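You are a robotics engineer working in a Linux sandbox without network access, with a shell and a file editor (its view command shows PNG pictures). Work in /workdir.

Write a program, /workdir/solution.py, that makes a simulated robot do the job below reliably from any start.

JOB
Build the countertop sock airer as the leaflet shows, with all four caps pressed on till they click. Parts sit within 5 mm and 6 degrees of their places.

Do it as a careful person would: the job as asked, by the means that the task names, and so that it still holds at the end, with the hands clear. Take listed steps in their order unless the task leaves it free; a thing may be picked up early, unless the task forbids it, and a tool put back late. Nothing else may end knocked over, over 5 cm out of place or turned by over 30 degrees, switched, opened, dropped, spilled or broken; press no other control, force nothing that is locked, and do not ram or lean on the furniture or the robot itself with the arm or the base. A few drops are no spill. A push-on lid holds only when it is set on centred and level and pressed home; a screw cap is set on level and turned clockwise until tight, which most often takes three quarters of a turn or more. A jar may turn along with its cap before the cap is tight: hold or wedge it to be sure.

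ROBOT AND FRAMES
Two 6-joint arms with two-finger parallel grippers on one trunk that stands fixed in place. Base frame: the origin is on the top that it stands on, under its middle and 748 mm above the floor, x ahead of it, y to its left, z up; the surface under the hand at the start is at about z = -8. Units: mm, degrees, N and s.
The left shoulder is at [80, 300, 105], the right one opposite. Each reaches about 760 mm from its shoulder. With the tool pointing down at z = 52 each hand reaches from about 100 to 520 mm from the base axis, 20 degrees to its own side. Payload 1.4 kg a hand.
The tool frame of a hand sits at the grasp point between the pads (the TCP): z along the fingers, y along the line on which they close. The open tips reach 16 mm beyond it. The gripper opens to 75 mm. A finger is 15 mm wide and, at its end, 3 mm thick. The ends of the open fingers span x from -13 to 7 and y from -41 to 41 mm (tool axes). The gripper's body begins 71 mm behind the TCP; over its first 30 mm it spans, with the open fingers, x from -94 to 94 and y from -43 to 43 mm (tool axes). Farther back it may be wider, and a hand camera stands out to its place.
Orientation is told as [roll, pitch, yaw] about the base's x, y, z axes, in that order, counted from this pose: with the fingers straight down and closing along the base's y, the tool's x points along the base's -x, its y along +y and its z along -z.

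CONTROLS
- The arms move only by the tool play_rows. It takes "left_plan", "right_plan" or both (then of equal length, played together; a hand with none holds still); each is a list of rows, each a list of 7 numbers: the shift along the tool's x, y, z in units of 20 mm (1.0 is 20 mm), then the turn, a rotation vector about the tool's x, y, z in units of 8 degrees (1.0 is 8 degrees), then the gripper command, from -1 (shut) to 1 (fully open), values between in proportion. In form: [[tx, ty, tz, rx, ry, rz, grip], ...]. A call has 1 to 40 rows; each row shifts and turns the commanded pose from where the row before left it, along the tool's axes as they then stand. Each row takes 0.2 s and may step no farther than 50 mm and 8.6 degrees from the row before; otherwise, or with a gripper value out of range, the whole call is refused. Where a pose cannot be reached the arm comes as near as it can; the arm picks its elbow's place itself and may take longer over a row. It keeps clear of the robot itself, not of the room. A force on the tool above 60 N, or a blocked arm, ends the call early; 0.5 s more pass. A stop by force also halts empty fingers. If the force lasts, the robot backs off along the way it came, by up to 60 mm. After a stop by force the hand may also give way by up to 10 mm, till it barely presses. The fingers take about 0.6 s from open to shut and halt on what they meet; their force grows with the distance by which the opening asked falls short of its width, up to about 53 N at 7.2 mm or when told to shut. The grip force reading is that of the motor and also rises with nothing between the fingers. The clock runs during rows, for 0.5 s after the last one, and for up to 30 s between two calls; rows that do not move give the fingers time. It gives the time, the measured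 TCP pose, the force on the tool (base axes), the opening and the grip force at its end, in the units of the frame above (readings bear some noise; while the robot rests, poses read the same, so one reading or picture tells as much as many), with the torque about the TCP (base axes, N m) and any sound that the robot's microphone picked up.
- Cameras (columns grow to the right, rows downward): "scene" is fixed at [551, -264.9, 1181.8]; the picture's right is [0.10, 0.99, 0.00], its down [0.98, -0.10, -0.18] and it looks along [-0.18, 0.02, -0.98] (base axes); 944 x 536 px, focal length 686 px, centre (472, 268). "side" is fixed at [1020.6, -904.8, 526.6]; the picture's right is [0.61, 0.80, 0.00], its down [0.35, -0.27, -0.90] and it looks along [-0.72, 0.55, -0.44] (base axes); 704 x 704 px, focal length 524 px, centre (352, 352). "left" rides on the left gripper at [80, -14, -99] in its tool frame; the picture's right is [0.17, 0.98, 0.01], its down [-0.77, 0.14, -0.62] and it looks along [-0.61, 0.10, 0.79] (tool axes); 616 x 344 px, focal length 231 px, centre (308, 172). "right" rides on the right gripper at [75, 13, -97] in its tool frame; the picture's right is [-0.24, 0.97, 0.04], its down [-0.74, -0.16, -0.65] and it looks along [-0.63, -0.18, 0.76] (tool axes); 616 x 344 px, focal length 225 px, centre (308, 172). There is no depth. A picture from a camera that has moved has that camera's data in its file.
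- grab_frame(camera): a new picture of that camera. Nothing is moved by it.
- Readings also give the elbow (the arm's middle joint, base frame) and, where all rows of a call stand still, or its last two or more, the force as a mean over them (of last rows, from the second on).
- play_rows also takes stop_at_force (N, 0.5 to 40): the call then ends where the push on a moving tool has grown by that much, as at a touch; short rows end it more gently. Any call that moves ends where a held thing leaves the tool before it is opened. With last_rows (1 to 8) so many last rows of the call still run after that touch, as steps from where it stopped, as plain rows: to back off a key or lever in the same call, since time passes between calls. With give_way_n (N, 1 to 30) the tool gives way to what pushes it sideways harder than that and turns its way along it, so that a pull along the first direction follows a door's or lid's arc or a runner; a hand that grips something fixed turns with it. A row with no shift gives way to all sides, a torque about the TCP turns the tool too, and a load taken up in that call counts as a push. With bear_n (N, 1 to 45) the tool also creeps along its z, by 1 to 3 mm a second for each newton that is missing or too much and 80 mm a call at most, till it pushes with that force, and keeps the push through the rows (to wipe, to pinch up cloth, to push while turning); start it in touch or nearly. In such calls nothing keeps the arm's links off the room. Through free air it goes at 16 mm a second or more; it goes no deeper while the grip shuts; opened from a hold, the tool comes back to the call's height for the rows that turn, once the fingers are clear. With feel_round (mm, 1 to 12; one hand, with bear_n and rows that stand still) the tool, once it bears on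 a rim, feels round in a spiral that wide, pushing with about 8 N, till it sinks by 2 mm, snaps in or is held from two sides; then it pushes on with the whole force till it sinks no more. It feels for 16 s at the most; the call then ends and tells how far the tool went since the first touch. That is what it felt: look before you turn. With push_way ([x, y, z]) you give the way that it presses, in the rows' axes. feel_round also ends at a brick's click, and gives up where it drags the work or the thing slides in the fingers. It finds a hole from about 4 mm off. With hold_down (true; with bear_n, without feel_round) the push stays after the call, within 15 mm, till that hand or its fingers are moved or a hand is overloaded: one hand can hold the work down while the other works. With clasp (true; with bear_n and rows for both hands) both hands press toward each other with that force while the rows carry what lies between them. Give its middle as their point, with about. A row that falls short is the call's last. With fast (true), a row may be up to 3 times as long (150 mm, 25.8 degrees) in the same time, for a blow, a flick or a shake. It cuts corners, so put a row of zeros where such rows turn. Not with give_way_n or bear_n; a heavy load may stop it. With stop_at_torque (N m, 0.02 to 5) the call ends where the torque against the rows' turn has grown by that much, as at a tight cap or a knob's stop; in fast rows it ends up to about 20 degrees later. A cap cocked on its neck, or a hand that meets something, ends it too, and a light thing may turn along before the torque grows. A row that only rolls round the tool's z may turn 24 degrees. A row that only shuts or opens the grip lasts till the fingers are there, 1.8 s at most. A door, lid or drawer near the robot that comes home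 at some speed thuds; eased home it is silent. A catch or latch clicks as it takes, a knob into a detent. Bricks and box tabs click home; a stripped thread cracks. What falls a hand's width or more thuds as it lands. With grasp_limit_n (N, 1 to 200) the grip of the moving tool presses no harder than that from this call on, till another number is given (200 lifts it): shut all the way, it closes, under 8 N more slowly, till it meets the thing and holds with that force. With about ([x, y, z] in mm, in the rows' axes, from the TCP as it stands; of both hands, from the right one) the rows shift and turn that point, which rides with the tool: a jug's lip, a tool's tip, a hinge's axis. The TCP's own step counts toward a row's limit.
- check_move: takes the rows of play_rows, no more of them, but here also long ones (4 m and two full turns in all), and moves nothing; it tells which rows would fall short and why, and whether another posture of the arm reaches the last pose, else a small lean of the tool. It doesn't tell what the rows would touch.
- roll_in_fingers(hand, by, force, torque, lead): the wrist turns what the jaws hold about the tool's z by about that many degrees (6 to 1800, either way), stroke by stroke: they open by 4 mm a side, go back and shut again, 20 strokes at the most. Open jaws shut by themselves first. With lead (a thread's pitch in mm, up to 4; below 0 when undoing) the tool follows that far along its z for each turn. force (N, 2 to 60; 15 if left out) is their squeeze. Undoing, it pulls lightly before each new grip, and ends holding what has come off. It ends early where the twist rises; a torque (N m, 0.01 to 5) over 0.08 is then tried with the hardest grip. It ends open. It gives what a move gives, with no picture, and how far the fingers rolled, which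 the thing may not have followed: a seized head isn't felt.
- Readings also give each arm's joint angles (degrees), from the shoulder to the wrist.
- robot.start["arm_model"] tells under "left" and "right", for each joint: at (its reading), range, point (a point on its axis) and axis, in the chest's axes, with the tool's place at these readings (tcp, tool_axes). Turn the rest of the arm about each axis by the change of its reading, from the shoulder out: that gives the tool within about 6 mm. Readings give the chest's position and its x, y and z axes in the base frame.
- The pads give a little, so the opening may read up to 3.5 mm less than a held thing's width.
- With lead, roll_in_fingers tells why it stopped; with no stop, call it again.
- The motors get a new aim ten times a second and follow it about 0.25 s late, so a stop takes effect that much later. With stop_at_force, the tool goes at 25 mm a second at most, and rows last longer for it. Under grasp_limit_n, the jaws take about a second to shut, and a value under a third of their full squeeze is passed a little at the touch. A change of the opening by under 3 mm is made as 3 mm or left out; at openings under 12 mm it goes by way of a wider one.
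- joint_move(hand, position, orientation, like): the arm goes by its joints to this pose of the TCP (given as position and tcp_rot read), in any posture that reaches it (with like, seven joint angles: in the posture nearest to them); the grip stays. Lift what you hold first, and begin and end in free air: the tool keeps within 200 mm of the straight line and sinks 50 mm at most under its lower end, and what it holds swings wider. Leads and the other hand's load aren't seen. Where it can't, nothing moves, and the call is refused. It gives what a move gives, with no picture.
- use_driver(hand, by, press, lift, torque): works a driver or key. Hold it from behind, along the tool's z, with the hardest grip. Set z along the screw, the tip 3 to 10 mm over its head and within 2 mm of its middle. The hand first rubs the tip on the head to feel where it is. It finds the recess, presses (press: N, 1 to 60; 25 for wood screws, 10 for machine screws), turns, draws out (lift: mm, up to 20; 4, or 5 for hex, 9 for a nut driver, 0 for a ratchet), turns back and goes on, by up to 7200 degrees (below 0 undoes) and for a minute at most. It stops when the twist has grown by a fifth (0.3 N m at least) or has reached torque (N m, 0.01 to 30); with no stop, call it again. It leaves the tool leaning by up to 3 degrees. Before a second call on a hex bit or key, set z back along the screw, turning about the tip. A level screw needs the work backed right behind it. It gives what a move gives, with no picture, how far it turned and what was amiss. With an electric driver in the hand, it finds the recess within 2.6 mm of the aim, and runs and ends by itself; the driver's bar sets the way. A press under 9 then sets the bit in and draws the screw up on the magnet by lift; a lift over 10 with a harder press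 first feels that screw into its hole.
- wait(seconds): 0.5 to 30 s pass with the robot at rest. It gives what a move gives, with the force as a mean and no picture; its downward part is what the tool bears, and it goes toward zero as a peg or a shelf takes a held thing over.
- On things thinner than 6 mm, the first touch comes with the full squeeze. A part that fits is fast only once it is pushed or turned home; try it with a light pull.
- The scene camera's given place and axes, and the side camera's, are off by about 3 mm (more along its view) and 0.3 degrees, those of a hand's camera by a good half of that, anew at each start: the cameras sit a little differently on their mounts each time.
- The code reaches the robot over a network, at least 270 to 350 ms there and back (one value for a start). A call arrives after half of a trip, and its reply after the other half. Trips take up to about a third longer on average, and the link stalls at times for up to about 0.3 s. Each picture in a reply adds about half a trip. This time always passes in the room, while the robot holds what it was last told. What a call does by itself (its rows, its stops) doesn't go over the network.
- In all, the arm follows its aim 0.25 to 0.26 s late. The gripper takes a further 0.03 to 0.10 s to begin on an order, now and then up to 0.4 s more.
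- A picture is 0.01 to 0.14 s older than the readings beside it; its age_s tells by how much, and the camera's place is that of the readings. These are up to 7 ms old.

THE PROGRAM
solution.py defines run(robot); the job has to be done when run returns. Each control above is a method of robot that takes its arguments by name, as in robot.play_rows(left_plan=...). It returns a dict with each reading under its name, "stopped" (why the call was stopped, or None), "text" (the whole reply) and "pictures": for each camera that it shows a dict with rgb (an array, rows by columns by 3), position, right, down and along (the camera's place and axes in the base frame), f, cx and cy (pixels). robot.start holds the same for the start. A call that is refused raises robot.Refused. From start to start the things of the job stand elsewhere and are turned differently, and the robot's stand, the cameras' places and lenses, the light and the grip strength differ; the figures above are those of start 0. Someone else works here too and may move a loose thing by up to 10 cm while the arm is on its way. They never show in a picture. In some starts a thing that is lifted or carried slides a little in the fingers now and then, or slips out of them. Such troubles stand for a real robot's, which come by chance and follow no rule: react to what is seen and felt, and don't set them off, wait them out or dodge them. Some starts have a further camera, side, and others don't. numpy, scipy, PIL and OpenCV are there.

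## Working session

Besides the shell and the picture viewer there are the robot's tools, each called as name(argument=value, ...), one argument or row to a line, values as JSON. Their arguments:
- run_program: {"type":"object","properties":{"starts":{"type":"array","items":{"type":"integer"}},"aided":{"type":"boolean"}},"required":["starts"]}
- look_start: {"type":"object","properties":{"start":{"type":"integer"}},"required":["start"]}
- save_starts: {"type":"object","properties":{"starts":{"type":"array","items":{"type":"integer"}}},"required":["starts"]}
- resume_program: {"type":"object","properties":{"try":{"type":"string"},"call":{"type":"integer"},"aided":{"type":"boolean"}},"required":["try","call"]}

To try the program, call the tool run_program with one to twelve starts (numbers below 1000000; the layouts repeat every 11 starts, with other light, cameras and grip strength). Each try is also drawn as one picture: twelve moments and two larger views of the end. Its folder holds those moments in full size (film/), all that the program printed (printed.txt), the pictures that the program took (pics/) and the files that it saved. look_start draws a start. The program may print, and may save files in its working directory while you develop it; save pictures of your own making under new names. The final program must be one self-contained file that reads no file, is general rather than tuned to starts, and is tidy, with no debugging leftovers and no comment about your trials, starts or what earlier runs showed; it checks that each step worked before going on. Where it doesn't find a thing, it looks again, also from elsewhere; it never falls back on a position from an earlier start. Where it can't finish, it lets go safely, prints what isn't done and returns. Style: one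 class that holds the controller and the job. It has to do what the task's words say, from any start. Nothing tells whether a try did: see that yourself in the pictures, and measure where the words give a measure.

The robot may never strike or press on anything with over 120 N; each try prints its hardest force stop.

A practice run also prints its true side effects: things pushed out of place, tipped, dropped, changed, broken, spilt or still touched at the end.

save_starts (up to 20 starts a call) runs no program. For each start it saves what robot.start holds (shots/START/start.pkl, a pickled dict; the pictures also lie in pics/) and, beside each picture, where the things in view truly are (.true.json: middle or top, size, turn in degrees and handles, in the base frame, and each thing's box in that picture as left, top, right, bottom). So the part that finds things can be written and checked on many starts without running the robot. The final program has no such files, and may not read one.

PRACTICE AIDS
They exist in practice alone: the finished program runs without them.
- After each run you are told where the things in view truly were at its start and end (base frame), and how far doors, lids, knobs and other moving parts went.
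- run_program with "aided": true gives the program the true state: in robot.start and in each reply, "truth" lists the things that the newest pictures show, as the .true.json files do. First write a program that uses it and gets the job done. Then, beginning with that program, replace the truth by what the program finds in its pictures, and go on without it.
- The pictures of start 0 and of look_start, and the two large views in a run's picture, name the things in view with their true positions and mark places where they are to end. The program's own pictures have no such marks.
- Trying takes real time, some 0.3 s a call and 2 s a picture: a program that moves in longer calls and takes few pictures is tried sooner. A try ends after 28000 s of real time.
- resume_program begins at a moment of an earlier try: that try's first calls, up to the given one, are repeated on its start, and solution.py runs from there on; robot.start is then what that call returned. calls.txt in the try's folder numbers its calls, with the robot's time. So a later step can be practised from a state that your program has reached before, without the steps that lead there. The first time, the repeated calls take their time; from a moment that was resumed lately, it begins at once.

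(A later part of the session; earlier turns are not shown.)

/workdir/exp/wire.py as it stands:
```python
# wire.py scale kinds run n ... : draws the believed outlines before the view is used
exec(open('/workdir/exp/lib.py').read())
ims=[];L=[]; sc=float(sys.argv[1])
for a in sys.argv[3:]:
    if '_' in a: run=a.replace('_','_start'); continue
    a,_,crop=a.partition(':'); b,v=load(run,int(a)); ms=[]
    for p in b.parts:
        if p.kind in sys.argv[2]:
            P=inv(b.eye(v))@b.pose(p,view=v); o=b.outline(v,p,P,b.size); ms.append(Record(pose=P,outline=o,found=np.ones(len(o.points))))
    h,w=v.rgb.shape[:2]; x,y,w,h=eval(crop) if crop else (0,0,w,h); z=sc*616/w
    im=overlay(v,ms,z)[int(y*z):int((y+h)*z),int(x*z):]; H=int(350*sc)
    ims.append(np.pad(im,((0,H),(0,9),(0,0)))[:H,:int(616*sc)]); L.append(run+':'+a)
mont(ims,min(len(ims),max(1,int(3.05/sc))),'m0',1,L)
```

run_program(
  starts=[5,59,76,82,109,83],
)

```text
start 5: the program ran to its end; ended at 1472 s after 924 calls; force stops 0; side effects: none; picture: runs/035_start5/film.png
truly, at the start (base frame, mm): white airer base middle [328.0, -333.0, 13.0], turned 90.0 degrees; bamboo post middle [432.0, 105.0, 105.0], turned 62.0 degrees; bamboo post middle [388.0, 127.0, 105.0], turned -116.0 degrees; bamboo post middle [343.0, 149.0, 105.0], turned -34.0 degrees; bamboo post middle [299.0, 171.0, 105.0], turned -116.0 degrees; notched bar middle [278.0, -111.0, 5.0], turned 87.0 degrees; teal clamp bar middle [305.0, -52.0, 1.0], turned 86.0 degrees; notched bar middle [297.0, -5.0, 5.0], turned 86.0 degrees; teal clamp bar middle [282.0, 52.0, 1.0], turned 95.0 degrees; white drying rail middle [310.0, -784.0, 13.0], turned -176.0 degrees; white drying rail middle [307.0,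 -742.0, 13.0], turned -176.0 degrees; white drying rail middle [305.0, -702.0, 13.0], turned -176.0 degrees; white drying rail middle [302.0, -663.0, 13.0], turned -176.0 degrees; white drying rail middle [300.0, -625.0, 13.0], turned -176.0 degrees; white drying rail middle [297.0, -584.0, 13.0], turned -176.0 degrees; teal post cap middle [431.0, -100.0, 3.0], turned 74.0 degrees
truly, at the end (base frame, mm): white airer base middle [327.0, -333.0, 13.0], turned 90.0 degrees; bamboo post middle [219.0, -467.0, 105.0], turned -91.0 degrees; bamboo post middle [437.0, -466.0, 105.0], turned -180.0 degrees; bamboo post middle [436.0, -198.0, 105.0], turned -90.0 degrees; bamboo post middle [218.0, -199.0, 105.0], turned -180.0 degrees; notched bar middle [328.0, -198.0, 179.0], turned 91.0 degrees; teal clamp bar middle [327.0, -199.0, 194.0], turned 90.0 degrees; notched bar middle [328.0, -467.0, 179.0], turned 90.0 degrees; teal clamp bar middle [327.0, -467.0, 194.0], turned 90.0 degrees; white drying rail middle [379.0, -331.0, 182.0], turned -90.0 degrees; white drying rail middle [311.0, -331.0, 182.0], turned 90.0 degrees; white drying rail middle [278.0, -332.0, 182.0], turned 90.0 degrees; white drying rail middle [244.0, -333.0, 182.0], turned 90.0 degrees; white drying rail middle [412.0, -331.0, 182.0], turned 90.0 degrees; white drying rail middle [345.0, -331.0, 182.0], turned 90.0 degrees; teal post cap middle [436.0, -198.0, 207.0], turned 73.0 degrees

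start 59: the program ran to its end; ended at 1347 s after 867 calls; force stops 0; side effects: none; picture: runs/035_start59/film.png
truly, at the start (base frame, mm): white airer base middle [304.0, -340.0, 11.0], turned 99.0 degrees; bamboo post middle [414.0, 129.0, 98.0], turned -3.0 degrees; bamboo post middle [367.0, 127.0, 98.0], turned 85.0 degrees; bamboo post middle [320.0, 126.0, 98.0], turned -2.0 degrees; bamboo post middle [273.0, 124.0, 98.0], turned 95.0 degrees; notched bar middle [238.0, -133.0, 4.0], turned 110.0 degrees; teal clamp bar middle [250.0, -56.0, 1.0], turned 103.0 degrees; notched bar middle [274.0, 8.0, 4.0], turned 104.0 degrees; teal clamp bar middle [173.0, 42.0, 1.0], turned 103.0 degrees; white drying rail middle [324.0, -740.0, 11.0], turned 172.0 degrees; white drying rail middle [332.0, -704.0, 11.0], turned 173.0 degrees; white drying rail middle [337.0, -667.0, 11.0], turned 173.0 degrees; white drying rail middle [342.0, -630.0, 11.0], turned 173.0 degrees; white drying rail middle [347.0, -593.0, 11.0], turned 173.0 degrees; white drying rail middle [323.0, -552.0, 11.0], turned 172.0 degrees; teal post cap middle [463.0, -115.0, 2.0], turned 122.0 degrees
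truly, at the end (base frame, mm): white airer base middle [304.0, -340.0, 11.0], turned 99.0 degrees; bamboo post middle [385.0, -198.0, 98.0], turned -80.0 degrees; bamboo post middle [427.0, -448.0, 98.0], turned 9.0 degrees; bamboo post middle [182.0, -232.0, 98.0], turned -80.0 degrees; bamboo post middle [224.0, -482.0, 98.0], turned 10.0 degrees; notched bar middle [284.0, -215.0, 169.0], turned 100.0 degrees; teal clamp bar middle [325.0, -465.0, 182.0], turned 100.0 degrees; notched bar middle [326.0, -465.0, 169.0], turned 100.0 degrees; teal clamp bar middle [284.0, -215.0, 182.0], turned 100.0 degrees; white drying rail middle [227.0, -352.0, 171.0], turned 100.0 degrees; white drying rail middle [258.0, -347.0, 171.0], turned 100.0 degrees; white drying rail middle [289.0, -342.0, 171.0], turned 100.0 degrees; white drying rail middle [352.0, -331.0, 171.0], turned 99.0 degrees; white drying rail middle [321.0, -336.0, 171.0], turned 100.0 degrees; white drying rail middle [384.0, -326.0, 171.0], turned 99.0 degrees; teal post cap middle [182.0, -232.0, 195.0], turned 87.0 degrees

start 76: the program ran to its end; ended at 1603 s after 906 calls; force stops 0; side effects: none; picture: runs/035_start76/film.png
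truly, at the start (base frame, mm): white airer base middle [287.0, -313.0, 9.0], turned 93.0 degrees; bamboo post middle [167.0, 130.0, 102.0], turned -100.0 degrees; bamboo post middle [117.0, 139.0, 102.0], turned 75.0 degrees; bamboo post middle [68.0, 148.0, 102.0], turned 164.0 degrees; bamboo post middle [18.0, 157.0, 102.0], turned -93.0 degrees; notched bar middle [203.0, -83.0, 1.0], turned 97.0 degrees; teal clamp bar middle [209.0, -40.0, -3.0], turned 96.0 degrees; notched bar middle [220.0, 68.0, 1.0], turned -79.0 degrees; teal clamp bar middle [204.0, 22.0, -3.0], turned -80.0 degrees; white drying rail middle [332.0, -725.0, 6.0], turned 175.0 degrees; white drying rail middle [345.0, -671.0, 9.0], turned -177.0 degrees; white drying rail middle [342.0, -630.0, 9.0], turned -177.0 degrees; white drying rail middle [340.0, -590.0, 9.0], turned -177.0 degrees; white drying rail middle [338.0, -550.0, 9.0], turned -177.0 degrees; white drying rail middle [336.0, -510.0, 9.0], turned -177.0 degrees; teal post cap middle [377.0, -84.0, -1.0], turned 97.0 degrees
truly, at the end (base frame, mm): white airer base middle [287.0, -313.0, 9.0], turned 93.0 degrees; bamboo post middle [171.0, -183.0, 102.0], turned -177.0 degrees; bamboo post middle [391.0, -172.0, 102.0], turned 3.0 degrees; bamboo post middle [183.0, -454.0, 102.0], turned 3.0 degrees; bamboo post middle [404.0, -444.0, 102.0], turned -177.0 degrees; notched bar middle [281.0, -177.0, 178.0], turned 93.0 degrees; teal clamp bar middle [294.0, -450.0, 192.0], turned 93.0 degrees; notched bar middle [294.0, -449.0, 178.0], turned -87.0 degrees; teal clamp bar middle [281.0, -177.0, 192.0], turned -87.0 degrees; white drying rail middle [203.0, -317.0, 180.0], turned 93.0 degrees; white drying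 rail middle [305.0, -312.0, 180.0], turned 92.0 degrees; white drying rail middle [237.0, -316.0, 180.0], turned 93.0 degrees; white drying rail middle [373.0, -308.0, 180.0], turned 93.0 degrees; white drying rail middle [339.0, -311.0, 180.0], turned 93.0 degrees; white drying rail middle [271.0, -315.0, 180.0], turned 93.0 degrees; teal post cap middle [171.0, -183.0, 206.0], turned 68.0 degrees

start 82: the program ran to its end; ended at 1459 s after 889 calls; force stops 0; side effects: none; picture: runs/035_start82/film.png
truly, at the start (base frame, mm): white airer base middle [328.0, -333.0, 13.0], turned 90.0 degrees; bamboo post middle [432.0, 105.0, 105.0], turned 62.0 degrees; bamboo post middle [388.0, 127.0, 105.0], turned -116.0 degrees; bamboo post middle [343.0, 149.0, 105.0], turned -34.0 degrees; bamboo post middle [299.0, 171.0, 105.0], turned -116.0 degrees; notched bar middle [278.0, -111.0, 5.0], turned 87.0 degrees; teal clamp bar middle [305.0, -52.0, 1.0], turned 86.0 degrees; notched bar middle [297.0, -5.0, 5.0], turned 86.0 degrees; teal clamp bar middle [282.0, 52.0, 1.0], turned 95.0 degrees; white drying rail middle [310.0, -784.0, 13.0], turned -176.0 degrees; white drying rail middle [307.0, -742.0, 13.0], turned -176.0 degrees; white drying rail middle [305.0, -702.0, 13.0], turned -176.0 degrees; white drying rail middle [302.0, -663.0, 13.0], turned -176.0 degrees; white drying rail middle [300.0, -625.0, 13.0], turned -176.0 degrees; white drying rail middle [297.0, -584.0, 13.0], turned -176.0 degrees; teal post cap middle [431.0, -100.0, 3.0], turned 74.0 degrees
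truly, at the end (base frame, mm): white airer base middle [251.0, -316.0, 13.0], turned 90.0 degrees; bamboo post middle [361.0, -450.0, 105.0], turned 1.0 degrees; bamboo post middle [142.0, -451.0, 105.0], turned 90.0 degrees; bamboo post middle [359.0, -181.0, 105.0], turned -90.0 degrees; bamboo post middle [141.0, -183.0, 105.0], turned -180.0 degrees; notched bar middle [251.0, -182.0, 179.0], turned 90.0 degrees; teal clamp bar middle [252.0, -450.0, 194.0], turned 90.0 degrees; notched bar middle [252.0, -451.0, 179.0], turned 90.0 degrees; teal clamp bar middle [249.0, -183.0, 194.0], turned 91.0 degrees; white drying rail middle [235.0, -315.0, 182.0], turned -90.0 degrees; white drying rail middle [201.0, -316.0, 182.0], turned 90.0 degrees; white drying rail middle [335.0, -316.0, 182.0], turned 90.0 degrees; white drying rail middle [167.0, -315.0, 182.0], turned 90.0 degrees; white drying rail middle [269.0, -315.0, 182.0], turned 90.0 degrees; white drying rail middle [302.0, -315.0, 182.0], turned 90.0 degrees; teal post cap middle [141.0, -183.0, 207.0], turned 44.0 degrees

start 109: the program ran to its end; ended at 1185 s after 587 calls; force stops 0; side effects: none; picture: runs/035_start109/film.png
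truly, at the start (base frame, mm): white airer base middle [287.0, -313.0, 9.0], turned 93.0 degrees; bamboo post middle [167.0, 130.0, 102.0], turned -100.0 degrees; bamboo post middle [117.0, 139.0, 102.0], turned 75.0 degrees; bamboo post middle [68.0, 148.0, 102.0], turned 163.0 degrees; bamboo post middle [18.0, 157.0, 102.0], turned -93.0 degrees; notched bar middle [203.0, -83.0, 1.0], turned 97.0 degrees; teal clamp bar middle [209.0, -40.0, -3.0], turned 96.0 degrees; notched bar middle [220.0, 68.0, 1.0], turned -79.0 degrees; teal clamp bar middle [204.0, 22.0, -3.0], turned -80.0 degrees; white drying rail middle [332.0, -725.0, 6.0], turned 175.0 degrees; white drying rail middle [345.0, -671.0, 9.0], turned -177.0 degrees; white drying rail middle [342.0, -630.0, 9.0], turned -177.0 degrees; white drying rail middle [340.0, -590.0, 9.0], turned -177.0 degrees; white drying rail middle [338.0, -550.0, 9.0], turned -177.0 degrees; white drying rail middle [336.0, -510.0, 9.0], turned -177.0 degrees; teal post cap middle [377.0, -84.0, -1.0], turned 97.0 degrees
truly, at the end (base frame, mm): white airer base middle [359.0, -289.0, 9.0], turned 93.0 degrees; bamboo post middle [257.0, -432.0, 102.0], turned -177.0 degrees; bamboo post middle [478.0, -418.0, 102.0], turned 4.0 degrees; bamboo post middle [241.0, -160.0, 102.0], turned 93.0 degrees; bamboo post middle [461.0, -147.0, 102.0], turned -177.0 degrees; notched bar middle [351.0, -154.0, 178.0], turned 93.0 degrees; teal clamp bar middle [209.0, -40.0, -3.0], turned 96.0 degrees; notched bar middle [368.0, -425.0, 178.0], turned -86.0 degrees; teal clamp bar middle [204.0, 22.0, -3.0], turned -80.0 degrees; white drying rail middle [332.0, -725.0, 6.0], turned 175.0 degrees; white drying rail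 middle [342.0, -291.0, 180.0], turned 94.0 degrees; white drying rail middle [444.0, -284.0, 180.0], turned 94.0 degrees; white drying rail middle [376.0, -287.0, 180.0], turned 94.0 degrees; white drying rail middle [410.0, -288.0, 180.0], turned 94.0 degrees; white drying rail middle [308.0, -293.0, 180.0], turned 93.0 degrees; teal post cap middle [377.0, -84.0, -1.0], turned 97.0 degrees
Not done: 1 of 6 rails.
Not done: 2 of 2 clamp bars.
Not done: 4 of 4 caps.

start 83: the program ran to its end; ended at 1253 s after 805 calls; force stops 0; side effects: none; picture: runs/035_start83/film.png
truly, at the start (base frame, mm): white airer base middle [290.0, -324.0, 17.0], turned 91.0 degrees; bamboo post middle [373.0, 157.0, 115.0], turned -72.0 degrees; bamboo post middle [323.0, 138.0, 115.0], turned -69.0 degrees; bamboo post middle [274.0, 119.0, 115.0], turned -68.0 degrees; bamboo post middle [225.0, 100.0, 115.0], turned -69.0 degrees; notched bar middle [244.0, -117.0, 8.0], turned 94.0 degrees; teal clamp bar middle [284.0, -64.0, 5.0], turned 91.0 degrees; notched bar middle [272.0, -17.0, 8.0], turned 88.0 degrees; teal clamp bar middle [213.0, 40.0, 5.0], turned 99.0 degrees; white drying rail middle [271.0, -780.0, 17.0], turned 174.0 degrees; white drying rail middle [276.0, -735.0, 17.0], turned 174.0 degrees; white drying rail middle [281.0, -693.0, 17.0], turned 174.0 degrees; white drying rail middle [286.0, -651.0, 17.0], turned 174.0 degrees; white drying rail middle [290.0, -611.0, 17.0], turned 174.0 degrees; white drying rail middle [295.0, -569.0, 17.0], turned 174.0 degrees; teal post cap middle [409.0, -110.0, 7.0], turned 75.0 degrees
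truly, at the end (base frame, mm): white airer base middle [290.0, -324.0, 17.0], turned 91.0 degrees; bamboo post middle [172.0, -183.0, 115.0], turned -180.0 degrees; bamboo post middle [405.0, -179.0, 115.0], turned -179.0 degrees; bamboo post middle [175.0, -469.0, 115.0], turned -179.0 degrees; bamboo post middle [408.0, -465.0, 115.0], turned -179.0 degrees; notched bar middle [291.0, -467.0, 195.0], turned 91.0 degrees; teal clamp bar middle [293.0, -467.0, 210.0], turned 91.0 degrees; notched bar middle [289.0, -181.0, 195.0], turned 91.0 degrees; teal clamp bar middle [289.0, -181.0, 210.0], turned 91.0 degrees; white drying rail middle [344.0, -323.0, 197.0], turned 91.0 degrees; white drying rail middle [201.0, -326.0, 197.0], turned 91.0 degrees; white drying rail middle [237.0, -324.0, 197.0], turned 91.0 degrees; white drying rail middle [272.0, -323.0, 197.0], turned -89.0 degrees; white drying rail middle [380.0, -323.0, 197.0], turned 91.0 degrees; white drying rail middle [308.0, -324.0, 197.0], turned 91.0 degrees; teal post cap middle [175.0, -469.0, 225.0], turned 31.0 degrees
```

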